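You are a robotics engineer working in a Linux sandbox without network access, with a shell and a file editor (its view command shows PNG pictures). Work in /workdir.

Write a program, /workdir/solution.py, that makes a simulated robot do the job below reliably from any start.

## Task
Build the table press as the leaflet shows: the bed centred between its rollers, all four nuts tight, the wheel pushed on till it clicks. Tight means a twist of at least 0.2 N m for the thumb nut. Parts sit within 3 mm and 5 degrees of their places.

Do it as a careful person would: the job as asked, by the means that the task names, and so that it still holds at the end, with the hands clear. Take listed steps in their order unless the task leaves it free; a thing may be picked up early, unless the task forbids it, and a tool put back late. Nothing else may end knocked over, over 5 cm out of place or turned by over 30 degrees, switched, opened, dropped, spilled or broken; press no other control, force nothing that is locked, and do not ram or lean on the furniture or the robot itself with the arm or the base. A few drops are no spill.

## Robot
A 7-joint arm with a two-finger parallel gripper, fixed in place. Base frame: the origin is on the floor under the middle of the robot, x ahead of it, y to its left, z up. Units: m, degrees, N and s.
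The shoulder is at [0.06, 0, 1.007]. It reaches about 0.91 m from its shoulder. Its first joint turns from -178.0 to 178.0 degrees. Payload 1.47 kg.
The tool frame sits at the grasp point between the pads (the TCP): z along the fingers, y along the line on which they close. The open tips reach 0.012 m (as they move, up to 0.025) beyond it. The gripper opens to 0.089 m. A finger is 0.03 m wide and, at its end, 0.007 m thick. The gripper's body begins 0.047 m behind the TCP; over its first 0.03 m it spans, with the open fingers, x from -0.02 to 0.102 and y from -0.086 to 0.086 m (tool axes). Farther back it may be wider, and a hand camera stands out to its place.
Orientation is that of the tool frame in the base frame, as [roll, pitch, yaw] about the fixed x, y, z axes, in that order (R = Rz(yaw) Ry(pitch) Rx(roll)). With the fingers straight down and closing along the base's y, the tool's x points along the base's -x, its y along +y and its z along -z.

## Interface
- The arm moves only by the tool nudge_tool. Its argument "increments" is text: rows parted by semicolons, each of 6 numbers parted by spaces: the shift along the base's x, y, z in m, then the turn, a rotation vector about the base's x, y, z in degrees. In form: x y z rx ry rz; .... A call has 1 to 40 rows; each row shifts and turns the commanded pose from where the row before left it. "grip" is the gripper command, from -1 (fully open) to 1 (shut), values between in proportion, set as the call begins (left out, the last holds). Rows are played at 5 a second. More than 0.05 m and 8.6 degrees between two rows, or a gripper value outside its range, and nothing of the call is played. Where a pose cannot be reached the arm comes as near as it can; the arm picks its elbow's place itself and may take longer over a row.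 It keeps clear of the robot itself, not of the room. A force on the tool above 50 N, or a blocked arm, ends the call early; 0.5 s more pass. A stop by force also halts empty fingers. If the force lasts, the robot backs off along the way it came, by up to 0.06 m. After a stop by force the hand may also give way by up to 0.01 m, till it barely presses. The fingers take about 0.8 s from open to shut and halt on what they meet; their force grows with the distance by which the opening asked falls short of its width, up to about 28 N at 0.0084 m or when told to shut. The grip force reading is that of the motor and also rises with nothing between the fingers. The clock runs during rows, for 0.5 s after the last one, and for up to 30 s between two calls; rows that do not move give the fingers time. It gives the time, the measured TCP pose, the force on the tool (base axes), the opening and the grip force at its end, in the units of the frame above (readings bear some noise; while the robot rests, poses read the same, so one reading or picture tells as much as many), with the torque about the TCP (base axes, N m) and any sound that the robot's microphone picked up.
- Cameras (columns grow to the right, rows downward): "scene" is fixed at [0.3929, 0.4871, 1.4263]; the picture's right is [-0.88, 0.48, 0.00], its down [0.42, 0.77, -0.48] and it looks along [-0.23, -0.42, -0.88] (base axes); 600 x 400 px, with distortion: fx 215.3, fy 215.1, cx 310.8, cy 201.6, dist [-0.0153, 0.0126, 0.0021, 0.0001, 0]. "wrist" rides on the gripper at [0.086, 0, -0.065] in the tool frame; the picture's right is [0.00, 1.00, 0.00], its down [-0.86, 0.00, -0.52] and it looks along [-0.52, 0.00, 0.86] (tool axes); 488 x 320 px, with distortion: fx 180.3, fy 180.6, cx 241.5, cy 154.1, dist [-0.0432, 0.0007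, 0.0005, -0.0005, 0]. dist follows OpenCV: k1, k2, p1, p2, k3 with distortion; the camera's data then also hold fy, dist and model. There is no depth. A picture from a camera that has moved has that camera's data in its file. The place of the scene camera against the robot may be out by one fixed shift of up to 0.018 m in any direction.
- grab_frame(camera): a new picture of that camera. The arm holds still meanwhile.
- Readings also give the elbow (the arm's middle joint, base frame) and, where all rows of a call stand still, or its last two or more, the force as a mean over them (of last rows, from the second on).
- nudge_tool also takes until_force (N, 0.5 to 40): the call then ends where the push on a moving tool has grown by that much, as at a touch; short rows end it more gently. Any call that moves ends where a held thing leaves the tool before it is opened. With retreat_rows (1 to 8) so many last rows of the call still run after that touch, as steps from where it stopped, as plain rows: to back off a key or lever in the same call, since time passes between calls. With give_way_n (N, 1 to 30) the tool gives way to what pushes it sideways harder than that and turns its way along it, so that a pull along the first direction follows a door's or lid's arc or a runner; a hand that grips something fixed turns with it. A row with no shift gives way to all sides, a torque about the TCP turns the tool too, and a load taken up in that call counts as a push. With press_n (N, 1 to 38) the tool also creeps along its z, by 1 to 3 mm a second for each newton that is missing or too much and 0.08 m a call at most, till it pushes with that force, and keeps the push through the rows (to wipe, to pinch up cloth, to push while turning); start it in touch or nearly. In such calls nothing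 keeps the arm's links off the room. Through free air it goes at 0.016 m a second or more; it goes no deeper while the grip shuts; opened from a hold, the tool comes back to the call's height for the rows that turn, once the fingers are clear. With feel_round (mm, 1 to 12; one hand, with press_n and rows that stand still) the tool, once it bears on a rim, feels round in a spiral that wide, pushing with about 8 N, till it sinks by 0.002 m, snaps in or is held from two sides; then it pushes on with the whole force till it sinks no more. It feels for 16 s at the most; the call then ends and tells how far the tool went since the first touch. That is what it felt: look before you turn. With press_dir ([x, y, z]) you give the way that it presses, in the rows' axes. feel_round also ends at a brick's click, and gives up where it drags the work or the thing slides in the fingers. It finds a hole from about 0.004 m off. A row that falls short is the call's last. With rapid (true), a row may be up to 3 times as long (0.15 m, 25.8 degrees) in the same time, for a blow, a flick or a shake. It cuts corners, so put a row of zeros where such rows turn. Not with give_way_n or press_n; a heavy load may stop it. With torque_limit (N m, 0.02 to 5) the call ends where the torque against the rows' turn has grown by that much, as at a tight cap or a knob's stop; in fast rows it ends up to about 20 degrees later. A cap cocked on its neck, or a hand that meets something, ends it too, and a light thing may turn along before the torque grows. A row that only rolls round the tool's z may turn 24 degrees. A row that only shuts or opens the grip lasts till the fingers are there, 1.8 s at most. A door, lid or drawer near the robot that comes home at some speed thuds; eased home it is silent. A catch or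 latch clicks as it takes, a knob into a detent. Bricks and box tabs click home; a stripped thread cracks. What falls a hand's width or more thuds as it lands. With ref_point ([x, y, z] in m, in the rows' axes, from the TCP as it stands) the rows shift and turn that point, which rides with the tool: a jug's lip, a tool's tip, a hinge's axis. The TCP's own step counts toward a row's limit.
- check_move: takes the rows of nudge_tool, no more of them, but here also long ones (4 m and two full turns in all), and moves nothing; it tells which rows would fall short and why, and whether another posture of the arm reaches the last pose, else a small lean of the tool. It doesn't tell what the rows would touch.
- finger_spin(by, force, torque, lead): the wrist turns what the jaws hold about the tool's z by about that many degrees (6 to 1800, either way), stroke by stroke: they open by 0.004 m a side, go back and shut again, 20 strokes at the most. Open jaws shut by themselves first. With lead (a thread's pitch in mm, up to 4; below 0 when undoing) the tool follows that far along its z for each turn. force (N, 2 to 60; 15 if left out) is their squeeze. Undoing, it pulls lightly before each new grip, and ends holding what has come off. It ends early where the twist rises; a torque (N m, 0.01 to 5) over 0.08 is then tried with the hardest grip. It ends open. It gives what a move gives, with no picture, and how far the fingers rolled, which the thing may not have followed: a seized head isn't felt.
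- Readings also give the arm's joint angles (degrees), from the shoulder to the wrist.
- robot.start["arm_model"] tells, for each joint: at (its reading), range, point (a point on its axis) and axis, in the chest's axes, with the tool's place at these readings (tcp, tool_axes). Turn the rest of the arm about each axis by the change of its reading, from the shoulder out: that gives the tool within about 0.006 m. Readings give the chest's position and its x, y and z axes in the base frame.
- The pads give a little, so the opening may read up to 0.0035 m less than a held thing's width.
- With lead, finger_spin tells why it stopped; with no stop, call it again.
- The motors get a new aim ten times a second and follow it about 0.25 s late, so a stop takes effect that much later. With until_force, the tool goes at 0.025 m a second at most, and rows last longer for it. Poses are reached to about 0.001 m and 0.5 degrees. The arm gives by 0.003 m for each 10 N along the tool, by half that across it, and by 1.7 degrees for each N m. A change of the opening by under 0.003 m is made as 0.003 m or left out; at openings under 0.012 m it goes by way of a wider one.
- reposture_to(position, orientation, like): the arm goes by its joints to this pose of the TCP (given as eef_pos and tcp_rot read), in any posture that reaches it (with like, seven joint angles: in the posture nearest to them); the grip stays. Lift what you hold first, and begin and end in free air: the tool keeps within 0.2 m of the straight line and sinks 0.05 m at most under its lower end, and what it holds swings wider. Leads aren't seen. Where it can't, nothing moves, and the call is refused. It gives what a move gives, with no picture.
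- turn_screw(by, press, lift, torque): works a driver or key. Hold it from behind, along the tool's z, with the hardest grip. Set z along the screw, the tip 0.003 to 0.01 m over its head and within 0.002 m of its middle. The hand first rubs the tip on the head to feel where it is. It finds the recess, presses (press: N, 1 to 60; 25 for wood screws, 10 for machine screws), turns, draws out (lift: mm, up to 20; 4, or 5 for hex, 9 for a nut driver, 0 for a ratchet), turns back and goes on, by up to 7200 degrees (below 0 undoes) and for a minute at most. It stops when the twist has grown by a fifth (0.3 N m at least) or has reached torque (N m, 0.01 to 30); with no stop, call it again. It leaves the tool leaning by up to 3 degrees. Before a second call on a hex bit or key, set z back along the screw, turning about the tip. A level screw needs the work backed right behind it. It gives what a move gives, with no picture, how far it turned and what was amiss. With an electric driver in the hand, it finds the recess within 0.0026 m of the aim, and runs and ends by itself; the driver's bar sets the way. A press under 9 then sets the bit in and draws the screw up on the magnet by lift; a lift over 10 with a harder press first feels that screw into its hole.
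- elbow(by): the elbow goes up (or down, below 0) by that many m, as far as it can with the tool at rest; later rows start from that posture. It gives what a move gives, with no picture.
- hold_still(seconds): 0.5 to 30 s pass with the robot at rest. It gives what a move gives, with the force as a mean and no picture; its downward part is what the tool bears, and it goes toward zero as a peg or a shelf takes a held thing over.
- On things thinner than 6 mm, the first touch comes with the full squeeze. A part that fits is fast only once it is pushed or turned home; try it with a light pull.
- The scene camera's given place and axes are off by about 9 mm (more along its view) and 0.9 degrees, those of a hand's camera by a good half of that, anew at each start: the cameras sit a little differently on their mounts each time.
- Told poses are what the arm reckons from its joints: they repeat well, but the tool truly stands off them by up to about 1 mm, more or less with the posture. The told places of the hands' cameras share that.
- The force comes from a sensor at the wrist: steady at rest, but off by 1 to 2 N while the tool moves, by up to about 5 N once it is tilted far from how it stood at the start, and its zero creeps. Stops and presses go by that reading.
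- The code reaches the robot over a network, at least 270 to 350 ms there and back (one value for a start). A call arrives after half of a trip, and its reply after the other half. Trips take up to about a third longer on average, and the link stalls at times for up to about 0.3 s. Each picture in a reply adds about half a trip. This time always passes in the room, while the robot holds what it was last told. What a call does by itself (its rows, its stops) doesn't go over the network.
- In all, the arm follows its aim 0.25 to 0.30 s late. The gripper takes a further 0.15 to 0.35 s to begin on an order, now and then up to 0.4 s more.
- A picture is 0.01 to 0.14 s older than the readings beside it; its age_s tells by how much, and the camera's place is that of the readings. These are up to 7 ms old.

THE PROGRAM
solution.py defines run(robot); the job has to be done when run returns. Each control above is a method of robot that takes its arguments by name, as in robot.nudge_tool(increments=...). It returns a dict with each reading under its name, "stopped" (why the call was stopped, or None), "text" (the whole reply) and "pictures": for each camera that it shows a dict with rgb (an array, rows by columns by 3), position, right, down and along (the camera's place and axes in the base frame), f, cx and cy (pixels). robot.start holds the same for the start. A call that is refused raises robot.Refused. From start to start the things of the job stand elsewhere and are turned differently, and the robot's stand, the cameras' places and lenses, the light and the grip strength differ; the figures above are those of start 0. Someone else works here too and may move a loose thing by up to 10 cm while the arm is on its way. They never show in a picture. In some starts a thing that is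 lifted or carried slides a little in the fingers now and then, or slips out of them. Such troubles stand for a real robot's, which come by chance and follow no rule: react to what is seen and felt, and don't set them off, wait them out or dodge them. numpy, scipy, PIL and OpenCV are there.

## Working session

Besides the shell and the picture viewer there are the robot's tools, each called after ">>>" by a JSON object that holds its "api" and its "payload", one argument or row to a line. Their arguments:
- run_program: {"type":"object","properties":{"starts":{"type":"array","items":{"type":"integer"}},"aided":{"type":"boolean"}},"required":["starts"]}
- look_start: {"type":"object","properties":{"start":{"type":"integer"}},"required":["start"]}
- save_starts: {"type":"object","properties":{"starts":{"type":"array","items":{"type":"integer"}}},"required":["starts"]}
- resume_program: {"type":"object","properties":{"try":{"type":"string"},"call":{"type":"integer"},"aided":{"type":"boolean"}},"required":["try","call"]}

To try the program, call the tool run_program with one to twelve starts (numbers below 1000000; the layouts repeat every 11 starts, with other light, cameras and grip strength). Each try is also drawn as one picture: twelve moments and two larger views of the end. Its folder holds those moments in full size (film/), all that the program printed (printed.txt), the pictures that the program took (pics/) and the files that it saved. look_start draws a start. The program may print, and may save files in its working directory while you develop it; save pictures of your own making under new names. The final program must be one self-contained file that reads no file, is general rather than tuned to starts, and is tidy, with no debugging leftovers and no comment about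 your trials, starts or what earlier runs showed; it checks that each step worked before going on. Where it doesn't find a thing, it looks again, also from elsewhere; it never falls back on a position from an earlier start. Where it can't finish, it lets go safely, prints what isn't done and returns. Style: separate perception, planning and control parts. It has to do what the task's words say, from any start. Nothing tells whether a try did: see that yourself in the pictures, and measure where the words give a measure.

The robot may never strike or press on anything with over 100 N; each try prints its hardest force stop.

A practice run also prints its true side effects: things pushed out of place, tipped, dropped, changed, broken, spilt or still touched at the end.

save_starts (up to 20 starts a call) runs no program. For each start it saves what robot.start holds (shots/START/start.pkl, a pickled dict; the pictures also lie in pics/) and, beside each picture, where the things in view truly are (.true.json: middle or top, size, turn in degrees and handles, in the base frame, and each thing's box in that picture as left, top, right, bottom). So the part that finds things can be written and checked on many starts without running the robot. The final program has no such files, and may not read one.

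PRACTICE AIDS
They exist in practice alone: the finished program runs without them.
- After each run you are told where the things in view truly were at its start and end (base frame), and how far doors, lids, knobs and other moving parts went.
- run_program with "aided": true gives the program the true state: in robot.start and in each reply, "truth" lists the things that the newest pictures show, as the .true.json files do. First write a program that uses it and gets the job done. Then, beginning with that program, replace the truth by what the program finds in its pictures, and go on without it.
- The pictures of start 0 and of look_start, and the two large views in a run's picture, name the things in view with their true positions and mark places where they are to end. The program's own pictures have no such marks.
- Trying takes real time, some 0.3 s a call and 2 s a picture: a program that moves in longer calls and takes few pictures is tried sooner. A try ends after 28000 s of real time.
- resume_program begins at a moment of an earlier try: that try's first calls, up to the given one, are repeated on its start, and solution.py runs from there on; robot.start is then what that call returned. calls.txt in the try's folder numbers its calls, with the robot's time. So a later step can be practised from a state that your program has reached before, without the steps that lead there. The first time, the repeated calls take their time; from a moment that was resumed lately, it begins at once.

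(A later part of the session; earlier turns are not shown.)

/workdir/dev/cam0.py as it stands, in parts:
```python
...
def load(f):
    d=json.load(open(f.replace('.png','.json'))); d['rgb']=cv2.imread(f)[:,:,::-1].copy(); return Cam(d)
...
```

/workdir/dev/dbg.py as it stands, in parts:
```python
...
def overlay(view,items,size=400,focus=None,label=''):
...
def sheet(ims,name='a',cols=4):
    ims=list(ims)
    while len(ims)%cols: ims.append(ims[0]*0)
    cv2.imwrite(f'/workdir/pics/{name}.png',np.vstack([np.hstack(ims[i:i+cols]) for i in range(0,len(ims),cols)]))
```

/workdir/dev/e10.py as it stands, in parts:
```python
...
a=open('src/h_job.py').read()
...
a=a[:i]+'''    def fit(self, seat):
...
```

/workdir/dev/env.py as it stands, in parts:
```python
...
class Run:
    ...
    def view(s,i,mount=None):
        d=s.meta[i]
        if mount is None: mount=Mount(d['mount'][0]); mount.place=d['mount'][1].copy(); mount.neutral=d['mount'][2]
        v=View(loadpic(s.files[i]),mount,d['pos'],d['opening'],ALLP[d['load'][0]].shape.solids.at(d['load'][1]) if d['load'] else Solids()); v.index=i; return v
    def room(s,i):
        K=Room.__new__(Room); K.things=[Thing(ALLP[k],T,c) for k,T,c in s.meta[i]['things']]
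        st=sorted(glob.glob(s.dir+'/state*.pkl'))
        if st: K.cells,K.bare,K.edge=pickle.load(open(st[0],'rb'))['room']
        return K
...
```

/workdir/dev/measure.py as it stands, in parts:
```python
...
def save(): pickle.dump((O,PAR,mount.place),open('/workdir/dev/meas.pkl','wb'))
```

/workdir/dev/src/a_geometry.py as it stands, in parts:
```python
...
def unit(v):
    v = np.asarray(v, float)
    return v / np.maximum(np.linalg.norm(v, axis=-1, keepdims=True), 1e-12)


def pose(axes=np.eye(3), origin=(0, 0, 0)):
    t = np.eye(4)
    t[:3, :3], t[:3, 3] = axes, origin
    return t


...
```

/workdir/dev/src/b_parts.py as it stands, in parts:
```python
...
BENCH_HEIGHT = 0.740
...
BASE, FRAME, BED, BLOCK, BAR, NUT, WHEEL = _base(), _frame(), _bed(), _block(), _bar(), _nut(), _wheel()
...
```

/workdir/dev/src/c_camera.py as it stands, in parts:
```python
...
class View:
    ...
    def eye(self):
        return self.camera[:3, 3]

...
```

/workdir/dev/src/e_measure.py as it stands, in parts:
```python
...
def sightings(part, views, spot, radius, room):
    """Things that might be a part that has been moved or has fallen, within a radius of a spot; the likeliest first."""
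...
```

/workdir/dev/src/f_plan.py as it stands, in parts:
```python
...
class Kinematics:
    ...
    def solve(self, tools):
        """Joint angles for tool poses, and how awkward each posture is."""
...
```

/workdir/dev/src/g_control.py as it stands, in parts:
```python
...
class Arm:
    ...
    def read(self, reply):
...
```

```bash
cd /workdir/dev && cat src/f_plan.py
```

```text
# =============================================================================
# 3. Planning
# =============================================================================

CRUISING_HEIGHT = BENCH_HEIGHT + 0.165      # things are carried above all that may stand on the bench
BACK_OFF = 0.05                             # from where the hand goes straight in to a grasp
NEAR_MISS = 1.2 * MM                        # the least room that the fingers should leave
GRAZING = -2 * MM                           # and the least where a loose part can't be had otherwise
DETOURS = [(0, 0), (0, 0.04), (0.04, 0.09), (0.04, -0.04), (0.08, 0.16), (0.14, 0.24)]     # farther up, and inward
UNREACHABLE = 1000.0


def obstacles(room, *without):
    return BENCH + room.solids(*without).boxed()


def room_left(solids, poses, others, enough=0.03):
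    """The room that some solids leave to others at each of many poses."""
    poses = np.reshape(poses, (-1, 4, 4))
    return solids.at_each(poses).gaps(others, enough).reshape(len(poses), len(solids)).min(1)


class Kinematics:
    """The arm with its elbow up, in the upright plane through the shoulder and the wrist."""

    def __init__(self, model, chest, tool):
        self.home, self.limits, self.tool = np.array(model['at']), np.array(model['range']), tool
        self.points, self.axes = carry(chest, model['point']), unit(model['axis']) @ chest[:3, :3].T
        self.shoulder = self.points[0]

    def chain(self, angles):
        """For rows of joint angles: the tool's poses, and the joints' places and axes."""
        turned = np.radians(np.reshape(angles, (-1, 7)) - self.home)[..., None, None]
        motion, points, axes = np.tile(np.eye(4), (len(turned), 1, 1)), [], []
        for k, (point, axis) in enumerate(zip(self.points, self.axes)):
            points.append(motion[:, :3, :3] @ point + motion[:, :3, 3])
            axes.append(motion[:, :3, :3] @ axis)
            spin = np.zeros((4, 4))
            spin[:3, :3] = np.cross(np.eye(3), axis)
            spin[:3, 3] = np.cross(point, axis)
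            motion = motion @ (np.eye(4) + np.sin(turned[:, k]) * spin + (1 - np.cos(turned[:, k])) * (spin @ spin))
        return motion @ self.tool, np.stack(points, 1), np.stack(axes, 1)

    def solve(self, tools):
        """Joint angles for tool poses, and how awkward each posture is."""
        tools = np.reshape(tools, (-1, 4, 4))
        wrist = tools[:, :3, 3] - 0.25 * tools[:, :3, 2] - self.shoulder
        facing = np.degrees(np.arctan2(wrist[:, 1], wrist[:, 0]))
        roll = np.degrees(np.arctan2(tools[:, 1, 0] + tools[:, 0, 1], tools[:, 0, 0] - tools[:, 1, 1]))
        angles = np.tile([0.0, 15, 0, 85, 0, 70, 0], (len(tools), 1))
        angles[:, 0], angles[:, 6] = facing, wrap(facing - roll)
        free = [0, 1, 3, 4, 5, 6]
        for _ in range(16):
            reached, points, axes = self.chain(angles)
            swing = np.cross(reached[:, :3, :3], tools[:, :3, :3], axis=1).sum(2) / 2
            miss = np.c_[tools[:, :3, 3] - reached[:, :3, 3], 0.3 * swing]
            effect = np.concatenate([np.cross(axes, reached[:, None, :3, 3] - points), 0.3 * axes], 2)[:, free]
            step = np.degrees(np.linalg.solve(effect @ np.swapaxes(effect, 1, 2) + 1e-4 * np.eye(6), effect @ miss[..., None]))[..., 0]
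            angles[:, free] += step / np.maximum(np.abs(step).max(1, keepdims=True) / 25, 1)
        angles[:, 6] = wrap(angles[:, 6])
        elbow, twisted, bent, rolled = angles[:, 3], np.abs(angles[:, 4]), angles[:, 5], np.abs(angles[:, 6])
        excess = np.array([(70 - elbow) / 35, (twisted - 40) / 40, (40 - bent) / 25, (bent - 125) / 25, (rolled - 100) / 45])
        lean = np.degrees(np.arccos(np.clip(-tools[:, 2, 2], -1, 1)))
        awkward = (np.maximum(excess, 0) ** 2).sum(0) + (lean / 45) ** 2
        possible = ((np.linalg.norm(miss, axis=1) < 0.2 * MM) & (elbow > 36) & (bent > 12) & (rolled < 170)
                    & (angles > self.limits[:, 0] + 4).all(1) & (angles < self.limits[:, 1] - 4).all(1))
        return angles, np.where(possible, awkward, UNREACHABLE)

    def forearm_room(self, angles, others):
        """The room that the forearm and the wrist's bend leave, for rows of joint angles."""
        _, points, axes = self.chain(angles)
        along, across = axes[:, 4], axes[:, 5]
        wrists = np.tile(np.eye(4), (len(points), 1, 1))
        wrists[:, :3] = np.stack([np.cross(across, along), across, along, points[:, 4]], -1)
        return room_left(box(100, 100, (-380, 0)) + box(110, 150, 110), wrists, others)

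    def outward(self, point):
        return unit((point - self.shoulder) * [1, 1, 0])


# ---- paths ----

def lowest(solids, tool):
    return -solids.at(tool).extent(-Z)


def eased(rows):
    """Shares of a way of so many rows at full speed, easing in and out."""
    return (1 - np.cos(np.linspace(0, np.pi, int(1.7 * rows) + 3))) / 2


def line(arm, start, goal, step=0.04):
    """Tool poses and joint angles along a straight leg."""
    tools = np.array([blend(start, goal, share) for share in eased(distance(start, goal) / step)])
    return tools, arm.solve(tools)[0]


def swing(arm, start, goal, step=0.04):
    """Tool poses and joint angles along a leg on which all the joints turn evenly."""
    first, last = arm.solve([start, goal])[0]
    tools = arm.chain(np.linspace(first, last, 6))[0]
    rows = sum(max(distance(a, b), angle(a, b) * 0.0053) for a, b in zip(tools, tools[1:])) / step
    angles = first + eased(rows)[:, None] * (last - first)
    return arm.chain(angles)[0], angles


def plan_route(arm, start, goal, body, others):
    """Legs, each a row of tool poses, along which the hand and its load clear everything; or None."""
    def spare(tools, angles):
        return min(room_left(body, tools, others).min(), arm.forearm_room(angles, others).min())

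    def ways_up(tool, margin):
        """Clear ways to the cruising height, as (rank, bend, top): straight up to the bend, and on from there."""
        rise = max(CRUISING_HEIGHT - lowest(body, tool), 0)
        bends = np.array([shift(share * rise * Z) @ tool for share in (0, 0.35, 0.7)])
        tops = np.array([shift((rise + extra) * Z - inward * arm.outward(tool[:3, 3])) @ tool for extra, inward in DETOURS])
        bends = [bend for bend in bends[arm.solve(bends)[1] < UNREACHABLE] if spare(*line(arm, tool, bend, 0.02)) >= margin]
        for rank in np.flatnonzero(arm.solve(tops)[1] < UNREACHABLE):
            clear = (bend for bend in bends or [tool] if spare(*line(arm, bend, tops[rank], 0.02)) >= margin)
            yield from ((rank, bend, tops[rank]) for bend in itertools.islice(clear, 1))

    ends = np.array([spare(tool, arm.solve(tool)[0]) for tool in (start, goal)])
    for caution in (1, 0.4):
        margins = np.minimum(0.015, ends - 0.3 * np.abs(ends) - 1 * MM)
        margins = np.minimum(margins, caution * margins)
        if distance(start, goal) < 0.2 and spare(*swing(arm, start, goal, 0.02)) >= margins.min():
            return [swing(arm, start, goal)[0]]
        pairs = itertools.product(ways_up(start, margins[0]), ways_up(goal, margins[1]))
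        for (_, leaving, up), (_, coming, down) in sorted(pairs, key=lambda pair: pair[0][0] + pair[1][0]):
            if spare(*swing(arm, up, down, 0.02)) >= 0.008 + 0.014 * caution:
                legs = [line(arm, start, leaving), line(arm, leaving, up), swing(arm, up, down),
                        line(arm, down, coming), line(arm, coming, goal)]
                return [tools for tools, angles in legs if np.ptp(angles, axis=0).max() > 0.05]
    return None


# ---- viewpoints ----

def tool_facing(outward, lean, sway=0, roll=0):
    """The tool pointing down, leaning outward and sideways, with its camera rolled from the outer side."""
    side = np.cross(Z, outward)
    return turn(side, -lean) @ turn(outward, sway) @ turn(Z, roll) @ pose(np.c_[outward, -side, -Z])


def survey_poses(arm, mount, round_number):
    """Tool poses from which the camera sweeps the bench; later rounds look from elsewhere."""
    rings = [[(0.45, 27, range(10, 90, 25)), (0.62, 36, range(92, 0, -22))],
             [(0.52, 36, range(-25, 120, 24)), (0.66, 30, range(103, -20, -22))],
             [(0.45, 27, range(-110, 140, 30)), (0.62, 36, range(125, -120, -30))]][round_number]
    poses = []
    for radius, lean, bearings in rings:
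        for bearing in bearings:
            outward = turn(Z, bearing)[:3, 0]
            tool = tool_facing(outward, lean)
            eye = arm.shoulder * [1, 1, 0] + radius * outward + (BENCH_HEIGHT + 0.37) * Z
            poses.append(shift(eye - carry(tool, mount.place[:3, 3])) @ tool)
    return poses


def viewpoints(arm, mount, point, span, body, others, count, avoid=()):
    """Tool poses from which the camera sees a point from well-spread sides."""
    outward, tools = arm.outward(point), []
    for lean, sway, roll, farther in itertools.product((-20, 0, 20, 40, 55), (-25, 0, 25), range(-120, 121, 30), (0, 0.03, 0.06, 0.11)):
        tool = tool_facing(outward, lean, sway, roll)
        tools.append((shift(point - carry(tool @ mount.place, [0, -0.1 * span, span + farther])) @ tool, farther))
    tools, farther = (np.array(column) for column in zip(*tools))
    angles, awkward = arm.solve(tools)
    eyes = (tools @ mount.place)[:, :3, 3]
    sights = unit(eyes - point)
    cost = awkward + 14 * farther + 3 * np.maximum(0.6 - sights[:, 2], 0)
    good = np.flatnonzero(awkward < UNREACHABLE)
    good = good[room_left(body, tools[good], others) > 0.022]
    good = good[arm.forearm_room(angles[good], others) > 0.022]
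    hidden = others.cross(point + 0.02 * sights[good], eyes[good])[:, ~others.grown(3 * MM).cross(point[None], point + 1e-7)[0]]
    cost[good] += 3 * hidden.any(1)
    chosen, taken = [], [unit(eye - point) for eye in avoid]
    while len(chosen) < min(count, len(good)):
        apart = np.degrees(np.arccos(np.clip(sights[good] @ np.reshape(taken, (-1, 3)).T, -1, 1))).min(1, initial=50)
        preference = 0 if taken else 0.3 * np.abs(np.abs(angles[good, 6]) - 60) / 60
        chosen.append(good[(cost[good] + preference + 4 * (1 - apart / 50) ** 2).argmin()])
        taken.append(sights[chosen[-1]])
    return [tools[k] for k in sorted(chosen, key=lambda k: angles[k, 6])]


# ---- grasps ----

ASIDE = np.r_[-48:-15:6, -12:13:3, 18:49:6] * MM        # places of the pads' middle beside that of a patch
BITES = np.r_[4:13:1.5, 15:34:4] * MM                   # and depths of their tips


@dataclass(eq=False)
class GraspFamily:
    """Grasps that differ only in where the pads lie: the tool's poses in the part's frame, and their merits."""
    hold: Hold
    tools: np.ndarray
    shallow: np.ndarray         # a cost for a short bite
    lever: np.ndarray           # from the middle of the contact to the middle of the part
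    span: np.ndarray            # of the contact

    def shallowest(self):
        """The grasp in the middle of the family, with the shortest bite."""
        axes = self.tools[0, :3, :3]
        places = self.tools[:, :3, 3] @ axes
        return pose(axes, axes @ [*places[:, :2].mean(0), places[:, 2].min()])


def opened(width, gap=4 * MM):
    return round(min(width + 2 * gap, WIDEST), 4)


def going_in(tools):
    """Poses along the hand's straight way in to each of some grasps."""
    return np.array([tools @ shift(0, 0, -back) for back in (0, 0.012, 0.03, BACK_OFF)])


@functools.lru_cache(None)
def grasp_families(part):
    families, own = [], part.shape.solids.boxed()
    for hold, side, slant in itertools.product(part.holds, SIDES, np.arange(0, 360, 7.5 if part in (WHEEL, BLOCK) else 15)):
        ahead = turn(hold.axis, slant)[:3, :3] @ (X if hold.axis[2] else -Z)
        axes = np.c_[np.cross(side * hold.axis, ahead), side * hold.axis, ahead]
        spots = np.vstack([centre + list(itertools.product(*(spread(h, 1.5 * MM) for h in half * (hold.axis < 1))))
                           for centre, half in zip(hold.patch.centre, hold.patch.half)]) @ axes
        across, level, deep = spots.T
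        rows = []
        for x, bite in itertools.product(across.mean() + ASIDE, BITES):
            under = np.abs(across - x) < 14 * MM
            tip = deep[under].min(initial=1) + bite
            touched = spots[under & (deep < tip - 1 * MM)]
            if len(touched) >= 6:
                tool = pose(axes, axes @ [x, level.mean(), tip - tip_reach(hold.width)])
                aside = (touched[:, 0].mean() - x) / (12 * MM)
                rows.append((tool, hold.cost + (5 * MM / bite) ** 2 + 0.3 * aside ** 2,
                             part.shape.centroid - axes @ touched.mean(0), np.linalg.norm(touched.std(0))))
        tools, shallow, lever, span = (np.array(column) for column in zip(*rows))
        fits = room_left(hand(opened(hold.width)), going_in(tools), own, 0.003).reshape(4, -1).min(0) > NEAR_MISS
        fits &= room_left(hand(opened(hold.width, 1 * MM)), tools, own, 0.003) > 0.5 * MM
        if fits.any():
            families.append(GraspFamily(hold, tools[fits], shallow[fits], lever[fits], span[fits]))
    return families


def equal_poses(part, where, round_about=None):
    """All the poses, in steps of 15 degrees for what is round, that place a part as one pose does."""
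    axis = part.round_about if round_about is None else round_about
    if axis is None:
        return np.array([where @ t for t in part.alike])
    flips = [t for t in part.alike if angle_of(t[:3, :3] @ axis, axis) > 90] + [pose()]
    return np.array([where @ t @ turn(axis, a) for t in flips for a in range(0, 360, 15)])


@dataclass(eq=False)
class Station:
    """Where a part is taken or put: its equal poses, and the straight way along which it leaves or comes."""
    poses: np.ndarray
    way: np.ndarray
    others: Solids
    exact: bool = False         # no grasp in which the part may swivel
    spun: bool = False          # only grasps along the part's axis

    def __post_init__(self):
        self.known, self.served = {}, {}

    def reachable(self, arm, families):
        """For each family of grasps, the poses that the arm can serve, as (awkwardness, index), best first."""
        new = [family for family in families if family not in self.served]
        if new:
            tools = self.poses[None] @ np.array([family.shallowest for family in new])[:, None]
            allowed = np.array([family.hold.exact or not self.exact for family in new])
            downward = np.nonzero((tools[..., 2, 2] < (-0.99 if self.spun else -0.3)) & allowed[:, None])
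            awkward = np.full(tools.shape[:2], UNREACHABLE)
            if len(downward[0]):
                awkward[downward] = arm.solve(tools[downward])[1]
            for family, row in zip(new, awkward):
                self.served[family] = sorted((cost, k) for k, cost in enumerate(row) if cost < UNREACHABLE)
        return [self.served[family] for family in families]

    def costs(self, part, family, k):
        """What each grasp of a family costs at one of the poses, for lack of room and for the twist of the weight."""
        if (family, k) not in self.known:
            where, least = self.poses[k], NEAR_MISS if self.exact else GRAZING
            tools = where @ family.tools
            spare = room_left(hand(opened(family.hold.width)), tools, self.others, 0.005)
            if self.spun:
                spare[np.linalg.norm(family.tools[:, :2, 3], axis=1) > 1 * MM] = least
            free = np.flatnonzero(spare > least)
            if len(free):
                poses = [*going_in(tools[free])[1:], *(shift(self.way * share) @ tools[free] for share in (0.3, 0.6, 1))]
                along = room_left(hand(opened(family.hold.width)), np.array(poses), self.others, 0.005).reshape(len(poses), -1)
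                spare[free] = np.minimum(spare[free], along.min(0))
            lever = np.abs(np.cross(family.lever, where[2, :3]) @ family.tools[0, :3, 1])
            twisting = (0.15 + part.weight) * (lever + 4 * MM) / family.span
            cramped = 0.4 * (1 - spare / 0.005) ** 2 + np.where(spare < NEAR_MISS, 6 + 2 * (NEAR_MISS - spare) / MM, 0)
            self.known[family, k] = np.where(spare > least, twisting + cramped, UNREACHABLE)
        return self.known[family, k]

    def serves(self, arm, tools):
        """For each of some grasps, whether the arm can go in to it and along the way."""
        angles, awkward = arm.solve([tools, tools @ shift(0, 0, -BACK_OFF), shift(self.way) @ tools])
        good = (awkward < UNREACHABLE) & (arm.forearm_room(angles, self.others) > 0.008)
        return good.reshape(3, -1).all(0) & (np.ptp(angles[:, 6].reshape(3, -1), axis=0) < 90)


@dataclass(eq=False)
class Transfer:
    """How a part is taken from one pose to another."""
    cost: float
    hold: Hold
    grasp: np.ndarray
    source: np.ndarray
    target: np.ndarray
    lift: np.ndarray


def plan_transfer(arm, part, source, target, shunned=(), families=None, limit=30.0):
    """The best one grasp that serves two stations, but for tool poses that are shunned; or None."""
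    def is_shunned(take):
        return any(angle(take, tool) < 10 and distance(take, tool) < 0.01 for tool in shunned)

    families = grasp_families(part) if families is None else families
    options = [(take + put, family, i, j)
               for family, takes, puts in zip(families, source.reachable(arm, families), target.reachable(arm, families))
               for (take, i), (put, j) in itertools.product(takes, puts)]
    best = None
    for awkward, family, i, j in sorted(options, key=lambda option: option[0]):
        if awkward > limit - 0.3:
            break
        costs = awkward + family.shallow + source.costs(part, family, i)
        if costs.min() < limit:
            costs = costs + target.costs(part, family, j)
        cheap = [k for k in np.argsort(costs)[:24] if costs[k] < limit and not is_shunned(source.poses[i] @ family.tools[k])]
        if cheap:
            served = source.serves(arm, source.poses[i] @ family.tools[cheap]) & target.serves(arm, target.poses[j] @ family.tools[cheap])
            if served.any():
                k = cheap[served.argmax()]
                best, limit = Transfer(costs[k], family.hold, family.tools[k], source.poses[i], target.poses[j], source.way), costs[k]
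    return best


def taking(part, where, others):
    """The station of a loose part, which is lifted till it is clear of what is round it."""
    rises = np.arange(0.03, 0.135, 0.01)
    clear = room_left(part.shape.solids, [shift(rise * Z) @ where for rise in rises], others) > 0.5 * MM
    return Station(equal_poses(part, where), rises[clear.argmax()] * Z, others)


def seating(seat, press, others):
    poses = equal_poses(seat.part, press.target(seat), Z if seat.part is WHEEL else None)
    return Station(poses, press.way(seat) * (seat.entry + 0.007), others, True, seat.part is NUT)


def staging_spots(arm, room, thing):
    """A few bare places on the bench within easy reach, the best first."""
    cells = room.cells.reshape(-1, 2)
    taken = room.solids(thing).grown(4 * MM).contain(np.c_[cells, np.full(len(cells), BENCH_HEIGHT + 4 * MM)])
    free = room.bare & ~taken.reshape(room.bare.shape)
    margin = cv2.distanceTransform(free.astype(np.uint8), cv2.DIST_L2, 5).ravel() * CELL
    reach = np.linalg.norm(cells - arm.shoulder[:2], axis=1)
    merit = np.minimum(margin, thing.part.shape.radius + 0.045) - 0.25 * np.maximum(np.abs(reach - 0.5) - 0.08, 0)
    merit[margin < 0.7 * thing.part.shape.radius + 6 * MM] = -1
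    spots = []
    while len(spots) < 3 and merit.max() > -1:
        spots.append(cells[merit.argmax()])
        merit[np.linalg.norm(cells - spots[-1], axis=1) < 0.12] = -1
    return spots


def plan_staging(arm, room, thing, target, shunned=()):
    """The first of two or three transfers by which a part reaches its target over a bare place, and their cost."""
    part, others = thing.part, obstacles(room, thing)
    source, best = taking(part, thing.pose, others), (None, UNREACHABLE)

    def stations(spot, ups):
        poses = [shift(*spot, BENCH_HEIGHT) @ lying for lying in lying_poses(part, ups)[::4]]
        spare = room_left(part.shape.solids, np.array(poses), room.solids(thing))
        return [taking(part, where, others) for where, gap in zip(poses, spare) if gap > 5 * MM]

    def cheapest(start, middles, onward, avoid=()):
        firsts = [(plan_transfer(arm, part, start, middle, avoid), middle) for middle in middles]
        found = (None, UNREACHABLE)
        for first, middle in sorted((pair for pair in firsts if pair[0]), key=lambda pair: pair[0].cost):
            if first.cost + 3 < found[1]:
                found = min(found, (first, first.cost + onward(middle)), key=lambda pair: pair[1])
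        return found

    def home(station):
        transfer = plan_transfer(arm, part, station, target)
        return transfer.cost if transfer else UNREACHABLE

    for spot in staging_spots(arm, room, thing):
        upright = stations(spot, [Z])
        found = cheapest(source, upright, home, shunned)
        if found[1] > 10 and angle_of(thing.pose[:3, 2], Z) > 45:
            sideways = stations(spot, [up for up in part.ups if up[2] == 0])
            found = min(found, cheapest(source, sideways, lambda station: 2 + cheapest(station, upright, home)[1], shunned),
                        key=lambda pair: pair[1])
        best = min(best, found, key=lambda pair: pair[1])
        if best[1] < 12:
            break
    return best


def plan_tumble(arm, room, thing, shunned=()):
    """The transfer that leaves a part on a bare place as nearly upright as can be, to fall the rest of the way; or None."""
    part, others = thing.part, obstacles(room, thing)
    source, families = taking(part, thing.pose, others), grasp_families(part)
    families = [family for family, takes in zip(families, source.reachable(arm, families))
                if any(source.costs(part, family, k).min() < UNREACHABLE for _, k in takes)]
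    for spot, limit, tilt in itertools.product(staging_spots(arm, room, thing)[:2], (16, 30), range(0, 181, 15)):
        ups = [carry(turn(Z, azimuth) @ turn(X, tilt), Z) for azimuth in range(0, 360, 45 if tilt % 180 else 360)]
        poses = np.array([shift(*spot, BENCH_HEIGHT) @ lying for lying in lying_poses(part, ups)[::4]])
        poses = poses[room_left(part.shape.solids, poses, room.solids(thing)) > 5 * MM]
        transfer = plan_transfer(arm, part, source, Station(poses, 0.03 * Z, others), shunned, families, limit)
        if transfer:
            return transfer
    return None


def plan_fetch(arm, room, thing, target, shunned=()):
    """The next transfer that brings a thing nearer to its target, and whether it ends there; or None."""
    direct = plan_transfer(arm, thing.part, taking(thing.part, thing.pose, obstacles(room, thing)), target, shunned)
    if direct is None or direct.cost > 6:
        staged, cost = plan_staging(arm, room, thing, target, shunned)
        if staged and (direct is None or cost < direct.cost):
            return staged, False
    return (direct, True) if direct else (plan_tumble(arm, room, thing, shunned), False)


def plan_parking(arm, room, thing, held, body):
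    """A pose on a bare place in which a thing can be set down as it is held; or None."""
    others = obstacles(room, thing)
    for spot in staging_spots(arm, room, thing):
        poses = np.array([shift(*spot, BENCH_HEIGHT) @ turn(Z, yaw) @ lying_poses(thing.part, [up])[0]
                          for up in thing.part.ups[:thing.part.usual_ups] for yaw in range(0, 360, 15)])
        poses = np.array([nearest_alike(thing.part, where, turn(Z, heading(where[:3, 0]) - heading(thing.pose[:3, 0])) @ thing.pose)
                          for where in poses])
        tools = poses @ inverse(held)
        cost = arm.solve(tools)[1] + 40 * (room_left(body, tools, others) < 0.5 * MM)
        cost += 40 * (room_left(thing.part.shape.solids, poses, room.solids(thing)) < 4 * MM)
        if cost.min() < 40:
            return poses[cost.argmin()]
    return None


def plan_elbow_room(arm, room, press, tool, body):
    """Poses along which the hand can draw the press till the wheel's seat is within its reach; none if it already is."""
    start, seat = press.base.pose, SEATS[-1]
    finished = joined([BASE.shape.solids] + [other.part.shape.solids.at(other.place) for other in SEATS[:-1]]).boxed()
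    staying, loose = BENCH + solids_of(room.all(LEAFLET, BOARD)), room.solids(*press.things)
    sources = [taking(WHEEL, wheel.pose, staying) for wheel in room.all(WHEEL)]
    moves = sorted(itertools.product((0, -0.025, -0.045, -0.065, -0.085), (0, 0.02, -0.02), (0, 14, -14, 27, -27)),
                   key=lambda move: np.hypot(*move[:2]) + abs(move[2]) * MM)
    best = (UNREACHABLE, [])
    for source, (x, y, yaw) in itertools.product(sources, moves):
        where = start @ shift(x, y, 0) @ turn(Z, yaw)
        path = straight(start, where, 3 * MM, 1.5) if x or y or yaw else []
        effort = 4 * bool(path) + 40 * np.hypot(x, y)
        if effort + 3 > best[0]:
            break
        if path:
            tools = np.array(path) @ inverse(start) @ tool
            if (room_left(BASE.shape.solids, path[1:], loose).min() < min(4 * MM, room_left(BASE.shape.solids, start, loose)[0])
                    or room_left(body, tools, loose).min() < 4 * MM or arm.solve(tools)[1].max() > 10
                    or min(room.inside_edge(corner) for corner in BASE.shape.solids.at(where).centre) < 0.025):
                continue
        target = Station(equal_poses(WHEEL, where @ seat.place, Z), where[:3, :3] @ seat.way * (seat.entry + 0.012),
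                         staying.grown(2 * MM) + finished.at(where), True)
        transfer = plan_transfer(arm, WHEEL, source, target)
        if transfer and transfer.cost + effort < best[0]:
            best = (transfer.cost + effort, path)
    return best[1]


def search_pattern(directions):
    """Shifts, the smallest first, among which a part that has missed a gap finds it."""
    if len(directions) == 1:
        return [directions[0] * side * step * 0.6 * MM for step in range(1, 6) for side in SIDES]
    rings = ((0.8, 6), (1.6, 12), (2.5, 16))
    return [radius * MM * (np.cos(a) * directions[0] + np.sin(a) * directions[1])
            for radius, count in rings for a in np.arange(count) * 2 * np.pi / count]
```

```bash
cd /workdir/dev && cat env.py lg.sh t26.py t9.py; ls /workdir /workdir/tries 2>/dev/null | head -80; nproc
```

```text
import glob,os
os.environ.setdefault('OMP_NUM_THREADS','1'); os.environ.setdefault('OPENBLAS_NUM_THREADS','1')
for f in sorted(glob.glob('/workdir/dev/src/*.py'))+['/workdir/dev/dbg.py']: exec(compile(open(f).read(),f,'exec'))
cv2.setNumThreads(1)
NAMES={'press base':BASE,'side frame':FRAME,'bare roller':BARE_ROLLER,'felted roller':FELTED_ROLLER,'press bed':BED,'bearing block':BLOCK,'bridge bar':BAR,'thumb nut':NUT,'star wheel':WHEEL,'roller board':BOARD,'frame board':BOARD,'press leaflet':LEAFLET}
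def oldview(p,m,w=WIDEST): return View(p,m,(camera_pose(p)@inverse(m.told))[:3,3],w)
def survey_set(s):
    m=Mount(told_mount(startof(s))); V=[oldview(loadpic(f),m) for f in wristfiles(f'009_start{s}')]
    return m,V,[t for t in json.load(open(f'/workdir/runs/009_start{s}/truth.json')) if t['name'] in NAMES]
PARTS={p.name:p for p in NAMES.values()}
def room_of(s):
    m,V,th=survey_set(s); m.place,m.neutral,bench,L=pickle.load(open(f'/workdir/dev/room{s}.pkl','rb'))
    K=Room(V[1:10]); K.things=[Thing(PARTS[n],T) for n,T in L]; return m,V,th,K
ALLP = [LEAFLET, BASE, BOARD, BED, FRAME, WHEEL, FELTED_ROLLER, BARE_ROLLER, BAR, NUT, BLOCK]
class Run:
    def __init__(s,name):
        s.dir=glob.glob(f'/workdir/runs/{name}*')[0]; s.meta,s.events=pickle.load(open(s.dir+'/views.pkl','rb'))
        s.files=sorted(glob.glob(s.dir+'/pics/*wrist.png'),key=lambda f:int(os.path.basename(f).split('_')[0]))[-len(s.meta):]
    def view(s,i,mount=None):
        d=s.meta[i]
        if mount is None: mount=Mount(d['mount'][0]); mount.place=d['mount'][1].copy(); mount.neutral=d['mount'][2]
        v=View(loadpic(s.files[i]),mount,d['pos'],d['opening'],ALLP[d['load'][0]].shape.solids.at(d['load'][1]) if d['load'] else Solids()); v.index=i; return v
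    def room(s,i):
        K=Room.__new__(Room); K.things=[Thing(ALLP[k],T,c) for k,T,c in s.meta[i]['things']]
        st=sorted(glob.glob(s.dir+'/state*.pkl'))
        if st: K.cells,K.bare,K.edge=pickle.load(open(st[0],'rb'))['room']
        return K
    def show(s,idx,kinds=None,size=380,cols=4):
        ims=[]
        for i in idx:
            es=[e for e in s.events if i in e[1] and (not kinds or e[0] in kinds)]
            order={'held':0,'refine':1,'rec':0,'still':0,'follow':2}; es.sort(key=lambda e:order[e[0]])
            items=[(ALLP[k].shape,T) for e in es for k,T in e[2]] or [(BASE.shape,shift(9,9,9))]
            ims.append(overlay(s.view(i),items,size,label=f'v{i} '+(es[0][0] if es else '')))
        sheet(ims,cols=min(cols,len(ims)))
def arm_of(s):
    st=startof(s); return Kinematics(st['arm_model'],pose(np.transpose(st['chest axes']),st['chest position']),pose(Rotation.from_euler('xyz',st['tcp_rot'],degrees=True).as_matrix(),st['eef_pos']))
def true_room(s):
    m,V,th,K=room_of(s); K.things=[x for x in K.things if x.part not in (BLOCK,NUT)]
    for t in th:
        if t['name']=='bearing block': K.things.append(Thing(BLOCK,shift(t['centre'])@turn(Z,t['yaw'])@turn(X,t['tilt'])@shift(0,0,-0.011)))
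        if t['name']=='thumb nut': K.things.append(Thing(NUT,shift(t['centre'])@shift(0,0,-0.007)))
    return m,K
def built(K,n):
    P=Press(K.all(BASE)[0])
    for seat in SEATS[:n]:
        x=min((t for t in K.all(seat.part) if t not in P.things),key=lambda t:np.linalg.norm(t.middle-P.base.middle)); x.pose=P.target(seat); P.fitted[seat]=x
    return P
def tinfo(arm,t):
    if t is None: return 'NONE'
    q,a=arm.solve([t.source@t.grasp,t.target@t.grasp])
    return 'c%.1f w%.0f %s lean %.0f/%.0f j4 %.0f/%.0f j5 %.0f/%.0f j6 %.0f/%.0f j7 %.0f/%.0f'%(t.cost,t.hold.width*1e3,(carry(t.grasp,[0,0,tip_reach(t.hold.width)])*1e3).round().astype(int),*[angle_of((T@t.grasp)[:3,2],-Z) for T in (t.source,t.target)],*q[:,3:].T.ravel())
def state(run,k):
    R=Run(run); s=pickle.load(open(R.dir+'/state%d.pkl'%k,'rb')); arm=Kinematics.__new__(Kinematics); vars(arm).update(s['model'])
    K=Room.__new__(Room); K.cells,K.bare,K.edge=s['room']; K.things=[Thing(ALLP[k],T,c) for k,T,c in s['things']]
    P=Press(K.all(BASE)[0]); P.fitted={SEATS[k]:K.things[i] for k,i in s['fitted'].items()}; m=Mount(np.eye(4)); vars(m).update(s['mount']); return R,arm,K,P,m
#!/bin/bash
# lg.sh RUN [from] [to] [mode]: b=brief, m=medium, c=calls, a=all
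f=$(ls -d /workdir/runs/$1*|head -1)/log.txt
awk -F'[][]' -v a=${2:-0} -v b=${3:-99999} '/^\[/{ok=($2>=a&&$2<=b)} ok' $f | sed 's/the force on the tool changed by as much as was asked.*/TOUCH/; s/mean force:/mf/; s/until_force/uf/' | case ${4:-b} in
 b) grep -E '===|SETBACK|FELT|BINDS|SEARCHED|SLID|SEATED|STAGED|False|finge|click|sound|Error|end real|NOTE' ;;
 m) grep -v -e '  \. nudge' -e '  \. repos' -e '^  ' ;;
 c) grep '  \. ' ;;
 a) cat ;;
esac | cut -c1-${5:-170}
exec(open('/workdir/dev/env.py').read())
for run in sys.argv[1:]:
    R=Run(run); seen=set()
    for e in [e for e in R.events if e[0]=='rec'][:18]:
        part,T=ALLP[e[2][0][0]],e[2][0][1]; V=[R.view(i) for i in e[1]]; K=R.room(e[1][0])

        seen.add((part,round(T[2,2])))
        if part not in (BLOCK,BAR): continue
        mid=carry(T,part.shape.middle); me=min(K.things,key=lambda x:np.linalg.norm(x.middle-mid)); scr=K.solids(me,BOARD)
        t0=time.time(); G=search_tumbled(part,V,mid+[0.01,0.005,0],0.02+0.5*part.shape.radius,scr,6); t1=time.time()
        F=[measure(part,x,V,scr) for x in G]
        print(run,part.name,'true %.2f'%measure(part,T,V,scr).score,'%.1fs'%(t1-t0),' '.join('%.2f(%.0f,%.0f)'%(f.score,mismatch(part,f.pose,T)[0]*1e3,mismatch(part,f.pose,T)[1]) for f in F),flush=True)
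exec(open('/workdir/dev/env.py').read())
for s in map(int,sys.argv[1:]):
    m,V,th=survey_set(s); V=V[1:10]; m.balance(V); t0=time.time(); K=Room(V); print(take_stock(K,V),time.time()-t0,[(t.part.name,round(t.score,2)) for t in K.things])
/workdir:
__pycache__
dev
pics
runs
shots
solution.py
start0
2
```

```bash
cd /workdir/dev && ./lg.sh 022_start22 0 9999 m 200 | head -50; ls /workdir/runs | tail -8; ls /workdir/runs/022_start22*
```

```text
[0] === survey
[19] calibrate sup 0.67 v0,1,2,3,4,5,6,7,8 [ 1.5  -1.16 15.96 -0.01  0.09  0.1 ] [416.49 412.13 740.16] -10.06223088117684
[19] stock True leaflet 0.62 [554 620] | base 0.62 [416 412] | board 0.77 [564 171] | board 0.47 [205 576] | bed 0.72 [214 568] | frame 0.53 [194 698] | frame 0.50 [-23 658] | wheel 0.64 [678 201] | r
[23] follow v9,10 True [-0.74 -0.88 -1.04 -0.02  0.06  0.11] z 739.1
[37] calibrate sup 0.66 v11,12,13,14,15,16 [ 0.31 -1.24 16.58 -0.25  0.21  0.08] [415.66 411.13 740.33] -10.116785652376771
[37] === seat 0 side frame real 224s cpu 53s
[45] recognise side frame True v17,18,19 score 0.70 at [192.69 696.65 793.16] up [-0. -0.  1.] moved [-1.   -1.08 -0.8 ]
[45] plan side frame final cost 1.5 w16 tip [ 0. -5. 62.] lean 15/15 3.7s
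[48] still_there v20 [-0.28  0.18  0.05 -0.01  0.04 -0.02]
[54] held v21 sup 0.72 n 179  d [ 0.61 -0.04 -0.19] [-0.33 -0.07  0.18]
[59] held v22 sup 0.75 n 179  d [ 0.71  0.07 -0.33] [-0.28 -0.12  0.12]
[59] follow v22 True [-0.11  0.21 -0.29  0.11  0.06  0.12] z 740.0
[61] held v23 sup 0.72 n 178  d [ 0.72  0.04 -0.32] [-0.25 -0.11  0.14]
[61] follow v23 True [ 0.18  0.01 -0.15 -0.05 -0.11 -0.07] z 739.9
[65] BINDS
[70] slid in True side frame end off goal (base axes) [-0.37  0.76  0.77] ang 0.5
[77] follow v24,25 True [-0.53 -0.26 -0.1  -0.15  0.03  0.1 ] z 739.8
[77] refine side frame v24,25 sup 0.81 off [-0.06  0.89  0.8 ] -> [-0.3   0.77  0.61] ang 0.2
[77] refine side frame v24,25 sup 0.81 off [-0.06  0.89  1.04] -> [-0.31  0.78  0.62] ang 0.2
[77] SEATED side frame [-0.3  0.8  0.6] ang 0.2
[77] === seat 1 side frame real 359s cpu 63s
[84] recognise side frame True v26,27,28 score 0.70 at [-23.29 656.87 785.2 ] up [-0. -0.  1.] moved [-0.48 -1.04 -0.95]
[84] plan side frame final cost 0.4 w16 tip [ 0.  0. 58.] lean 0/0 0.3s
[87] still_there v29 [ 0.03 -0.11  0.09 -0.06 -0.04 -0.04]
[93] held v30 sup 0.72 n 180  d [0.   0.06 0.11] [-0.64 -0.01  0.05]
[96] SETBACK the side frame slipped out of the fingers
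[175] SETBACK the arm fell short
[176] SETBACK the robot refused a move (it found no way there; nothing moved)
[177] SETBACK the arm fell short
[199] SETBACK the side frame is not to be found
[207] follow v73,74 True [ 0.3  -0.03  0.08 -0.07 -0.01 -0.05] z 739.9
[284] SETBACK the arm fell short
[285] SETBACK the robot refused a move (it found no way there; nothing moved)
[286] SETBACK the arm fell short
[308] SETBACK the side frame is not to be found
[316] follow v117,118 True [-0.07 -0.06 -0.02  0.    0.05  0.03] z 739.9
[393] SETBACK the arm fell short
[394] SETBACK the robot refused a move (it found no way there; nothing moved)
[395] SETBACK the arm fell short
[417] SETBACK the side frame is not to be found
[425] follow v161,162 True [-0.03 -0.18 -0.09  0.03 -0.08 -0.03] z 739.8
[502] SETBACK the arm fell short
[503] SETBACK the robot refused a move (it found no way there; nothing moved)
[504] SETBACK the arm fell short
[526] SETBACK the side frame is not to be found
[534] follow v205,206 True [0.03 0.23 0.13 0.02 0.01 0.03] z 739.9
[611] SETBACK the arm fell short
[612] SETBACK the robot refused a move (it found no way there; nothing moved)
[613] SETBACK the arm fell short
[635] SETBACK the side frame is not to be found
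020_start0
021_start2
022_start22
022_start23
022_start24
022_start25
022_start28
022_start32
calls.txt
film
film.png
log.txt
pics
printed.txt
solution.py
state0.pkl
state1.pkl
views.pkl
```

```bash
cd /workdir/dev && timeout 500 python3 t9.py 0 2 5 8
```

```text
True 41.72281289100647 [('leaflet', np.float64(0.65)), ('base', np.float64(0.65)), ('board', np.float64(0.79)), ('board', np.float64(0.45)), ('bed', np.float64(0.74)), ('side frame', np.float64(0.55)), ('side frame', np.float64(0.55)), ('star wheel', np.float64(0.58)), ('felted roller', np.float64(0.63)), ('bare roller', np.float64(0.59)), ('bridge bar', np.float64(0.53)), ('bridge bar', np.float64(0.39)), ('thumb nut', np.float64(0.79)), ('thumb nut', np.float64(0.79)), ('thumb nut', np.float64(0.77)), ('thumb nut', np.float64(0.76)), ('bearing block', np.float64(0.56)), ('bearing block', np.float64(0.55))]
True 41.86563515663147 [('leaflet', np.float64(0.63)), ('base', np.float64(0.63)), ('board', np.float64(0.77)), ('board', np.float64(0.53)), ('bed', np.float64(0.75)), ('side frame', np.float64(0.49)), ('side frame', np.float64(0.48)), ('star wheel', np.float64(0.52)), ('felted roller', np.float64(0.55)), ('bare roller', np.float64(0.5)), ('bridge bar', np.float64(0.54)), ('bridge bar', np.float64(0.53)), ('thumb nut', np.float64(0.76)), ('thumb nut', np.float64(0.76)), ('thumb nut', np.float64(0.76)), ('thumb nut', np.float64(0.73)), ('bearing block', 0), ('bearing block', 0)]
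True 47.799009799957275 [('leaflet', np.float64(0.55)), ('base', np.float64(0.68)), ('board', np.float64(0.79)), ('board', np.float64(0.47)), ('bed', np.float64(0.59)), ('side frame', np.float64(0.52)), ('side frame', np.float64(0.43)), ('star wheel', np.float64(0.6)), ('felted roller', np.float64(0.56)), ('bare roller', np.float64(0.56)), ('bridge bar', np.float64(0.56)), ('bridge bar', np.float64(0.47)), ('thumb nut', np.float64(0.75)), ('thumb nut', np.float64(0.75)), ('thumb nut', np.float64(0.75)), ('thumb nut', np.float64(0.75)), ('bearing block', np.float64(0.61)), ('bearing block', np.float64(0.53))]
True 49.23008680343628 [('leaflet', np.float64(0.43)), ('base', np.float64(0.65)), ('board', np.float64(0.78)), ('board', np.float64(0.46)), ('bed', np.float64(0.76)), ('side frame', np.float64(0.55)), ('side frame', np.float64(0.48)), ('star wheel', np.float64(0.61)), ('felted roller', np.float64(0.59)), ('bare roller', np.float64(0.47)), ('bridge bar', np.float64(0.62)), ('bridge bar', np.float64(0.6)), ('thumb nut', np.float64(0.79)), ('thumb nut', np.float64(0.77)), ('thumb nut', np.float64(0.77)), ('thumb nut', np.float64(0.76)), ('bearing block', np.float64(0.54)), ('bearing block', np.float64(0.52))]
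```

```bash
cd /workdir/dev && ./lg.sh 022_start23 0 9999 m 200 | grep -n -B3 -A3 -m1 slipped; cat > t28.py <<'E'
exec(open('/workdir/dev/env.py').read())
for run,call in (('022_start22',96),('022_start23',None)):
    R=Run(run)
    if call is None:
        call=int(next(l for l in open(R.dir+'/log.txt') if 'slipped' in l)[1:].split(']')[0])
    idx=[i for i,m in enumerate(R.meta) if m['call']>call][:5]
    V=[R.view(i) for i in idx]; K=R.room(idx[0]); K0=R.room(idx[0]-1)
    print(run,idx,[t.part.name for t in K.things].count('side frame'))
    fr=[t for t in K.things if t.part is FRAME]
    st=pickle.load(open(sorted(glob.glob(R.dir+'/state*.pkl'))[-1],'rb'))
    # spot: what the views look at
    eyes=np.array([v.eye for v in V]); A=np.zeros((3,3)); b=np.zeros(3)
    for v in V:
        d=(v.tool@v.mount.place)[:3,:3]@unit(np.array([0,-0.1,1])); P=np.eye(3)-np.outer(d,d); A+=P; b+=P@v.eye
    spot=np.linalg.solve(A,b); print('spot',spot); spot[2]=BENCH_HEIGHT
    t0=time.time(); S=sightings(FRAME,V,spot,0.16,K); print(time.time()-t0,[(round(t.score,2),(t.middle*1e3).round(),t.pose[2,:3].round(2)) for t in S[:5]])
    sheet([overlay(v,[(FRAME.shape,S[0].pose)],380) for v in V[:4]],cols=4); os.rename('/workdir/pics/a.png',f'/workdir/pics/{run}.png')
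E
timeout 500 python3 t28.py
```

```text
7-[43] recognise side frame True v17,18,19 score 0.67 at [-21.98 541.72 785.08] up [ 0. -0.  1.] moved [ 0.33 -0.   -0.6 ]
8-[43] plan side frame final cost 0.4 w16 tip [ 0.  0. 58.] lean 0/0 3.2s
9-[46] still_there v20 [-0.28 -0.18  0.11 -0.02  0.06 -0.08]
10:[52] SETBACK the side frame slipped out of the fingers
11-[134] SETBACK the arm fell short
12-[135] SETBACK the robot refused a move (it found no way there; nothing moved)
13-[136] SETBACK the arm fell short
022_start22 [31, 32, 33, 34, 35] 1
spot [0.3224 0.4856 0.6542]
22.308226585388184 [(np.float64(0.46), array([341., 427., 802.]), array([ 0.07, -0.03,  1.  ])), (np.float64(0.43), array([340., 428., 803.]), array([ 0.09,  0.03, -1.  ])), (np.float64(0.41), array([342., 436., 805.]), array([-0.02,  0.  ,  1.  ])), (np.float64(0.26), array([367., 421., 789.]), array([-0.6,  0. ,  0.8])), (np.float64(0.17), array([360., 478., 800.]), array([-0.15, -0.07,  0.99]))]
022_start23 [21, 22, 23, 24, 25] 1
spot [0.1176 0.4453 0.7615]
20.834686517715454 [(np.float64(0.55), array([-23., 541., 785.]), array([-0., -0.,  1.])), (np.float64(0.55), array([-23., 541., 785.]), array([-0., -0.,  1.])), (np.float64(0.46), array([-29., 550., 785.]), array([-0.,  0.,  1.])), (np.float64(0.43), array([-29., 550., 785.]), array([-0., -0., -1.])), (np.float64(0.43), array([-23., 541., 785.]), array([-0., -0.,  1.]))]
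```

View /workdir/pics/022_start22.png

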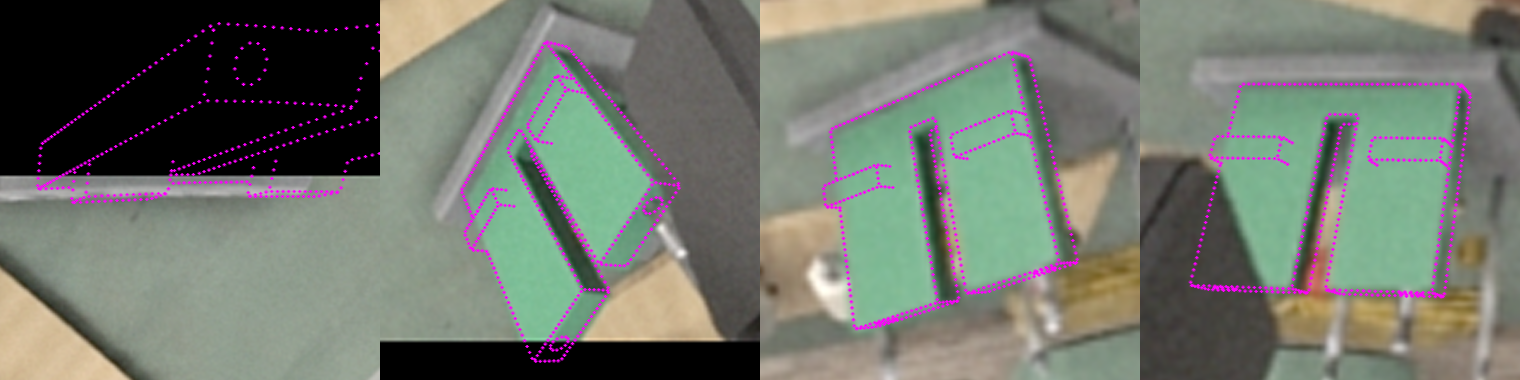

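```bash
cd /workdir/dev && cat > t29.py <<'E'
exec(open('/workdir/dev/env.py').read())
R=Run('022_start22')
for i in (30,31,32):
    K=R.room(i); print(i,R.meta[i]['call'],[(t.middle*1e3).round(1) for t in K.things if t.part is FRAME],[(t.middle*1e3).round(1) for t in K.things if t.part is BASE])
import PIL.Image as I
ims=[np.array(I.open(R.files[i]).convert('RGB')) for i in range(30,36)]
I.fromarray(np.vstack([np.hstack(ims[:3]),np.hstack(ims[3:])])).save('/workdir/pics/a.png')
E
python3 t29.py; ./lg.sh 022_start22 90 110 a 200
```

```text
30 93 [array([355.3, 422.5, 801.2]), array([-23.2, 657.1, 815.9])] [array([415.2, 411.2, 804.8])]
31 101 [array([355.3, 422.5, 801.2])] [array([415.2, 411.2, 804.8])]
32 103 [array([355.3, 422.5, 801.2])] [array([415.2, 411.2, 804.8])]
[90]   . nudge 1 {'grip': 1.0} t261 [-21.9 652.1 823. ] F [ 0.  -0.2  0.1] M [0.05 0.01 0.03] w15.9 j3 -6 j7 78 mf [0.1, -0.19, 0.02]
[91]   . nudge 4 {} t262 [-21.9 652.1 823. ] F [-0.1 -0.3  0.1] M [ 0.06 -0.03  0.02] w15.9 j3 -6 j7 78 mf [0.08, -0.23, 0.11]
[92]   . nudge 9 {'uf': 20} t265 [-21.8 651.9 853.3] F [ 0.  -0.1 -3.6] M [0.02 0.01 0.  ] w15.9 j3 -6 j7 79 
[93] held v30 sup 0.72 n 180  d [0.   0.06 0.11] [-0.64 -0.01  0.05]
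[94]   . nudge 8 {} t268 [-21.7 651.7 987. ] F [ 0.   0.1 -3.6] M [-0.01  0.    0.  ] w15.9 j3 -6 j7 80 
[95]   . nudge 27 {} t271 [215.3 610.3 990.9] F [-0.7 -0.1 -0.5] M [ 0.03 -0.08  0.  ] w0.0 j3 -7 j7 32 heard: thud | stopped in row 12: the held thing left the tool; the commanded pose is now the mea
[96]   . nudge 4 {} t273 [215.7 610.3 991.1] F [-0.1 -0.2 -0.4] M [ 0.04 -0.02  0.  ] w0.0 j3 -7 j7 32 mf [-0.17, -0.16, -0.28]
[96] SETBACK the side frame slipped out of the fingers
[97]   . nudge 1 {'grip': 0.798} t274 [215.7 610.2 991.1] F [-0.2 -0.2 -0.3] M [ 0.03 -0.04  0.01] w9.9 j3 -7 j7 32 mf [-0.16, -0.17, -0.27]
[98]   . nudge 12 {'uf': 12} t278 [ 215.4  610.6 1040.5] F [ 0.1 -0.2 -0.3] M [0.03 0.02 0.  ] w9.9 j3 -6 j7 32 
[99]   . nudge 15 {} t282 [253.2 605.3 943.3] F [-0.2  0.1  0.1] M [-0.02 -0.03  0.01] w9.9 j3 -15 j7 81 
[100]   . nudge 1 {'grip': -1.0} t284 [253.2 605.4 943.5] F [-0.2  0.1  0. ] M [-0.02 -0.03  0.01] w88.7 j3 -15 j7 81 mf [-0.14, 0.06, 0.0]
[102]   . nudge 30 {} t291 [181.1 584.8 944.3] F [-0.4  0.  -0.1] M [ 0.   -0.05 -0.02] w88.7 j3 4 j7 -25 
[104]   . nudge 13 {} t295 [100.4 662.8 908.8] F [-0.3  0.3 -0.5] M [-0.04 -0.05 -0.01] w88.7 j3 1 j7 -38 
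[106]   . nudge 9 {} t298 [ 89.7 642.5 906.5] F [-0.2  0.3 -0.6] M [-0.04 -0.05 -0.01] w88.7 j3 6 j7 -63 
[108]   . nudge 3 {} t301 [ 89.9 642.4 922.3] F [-0.3  0.2 -0.7] M [-0.03 -0.07  0.  ] w88.7 j3 6 j7 -64 
[109]   . nudge 39 {} t310 [ 456.5   69.6 1030.9] F [-0.3  0.2 -0.6] M [-0.02 -0.06 -0.01] w88.7 j3 -21 j7 15 
```

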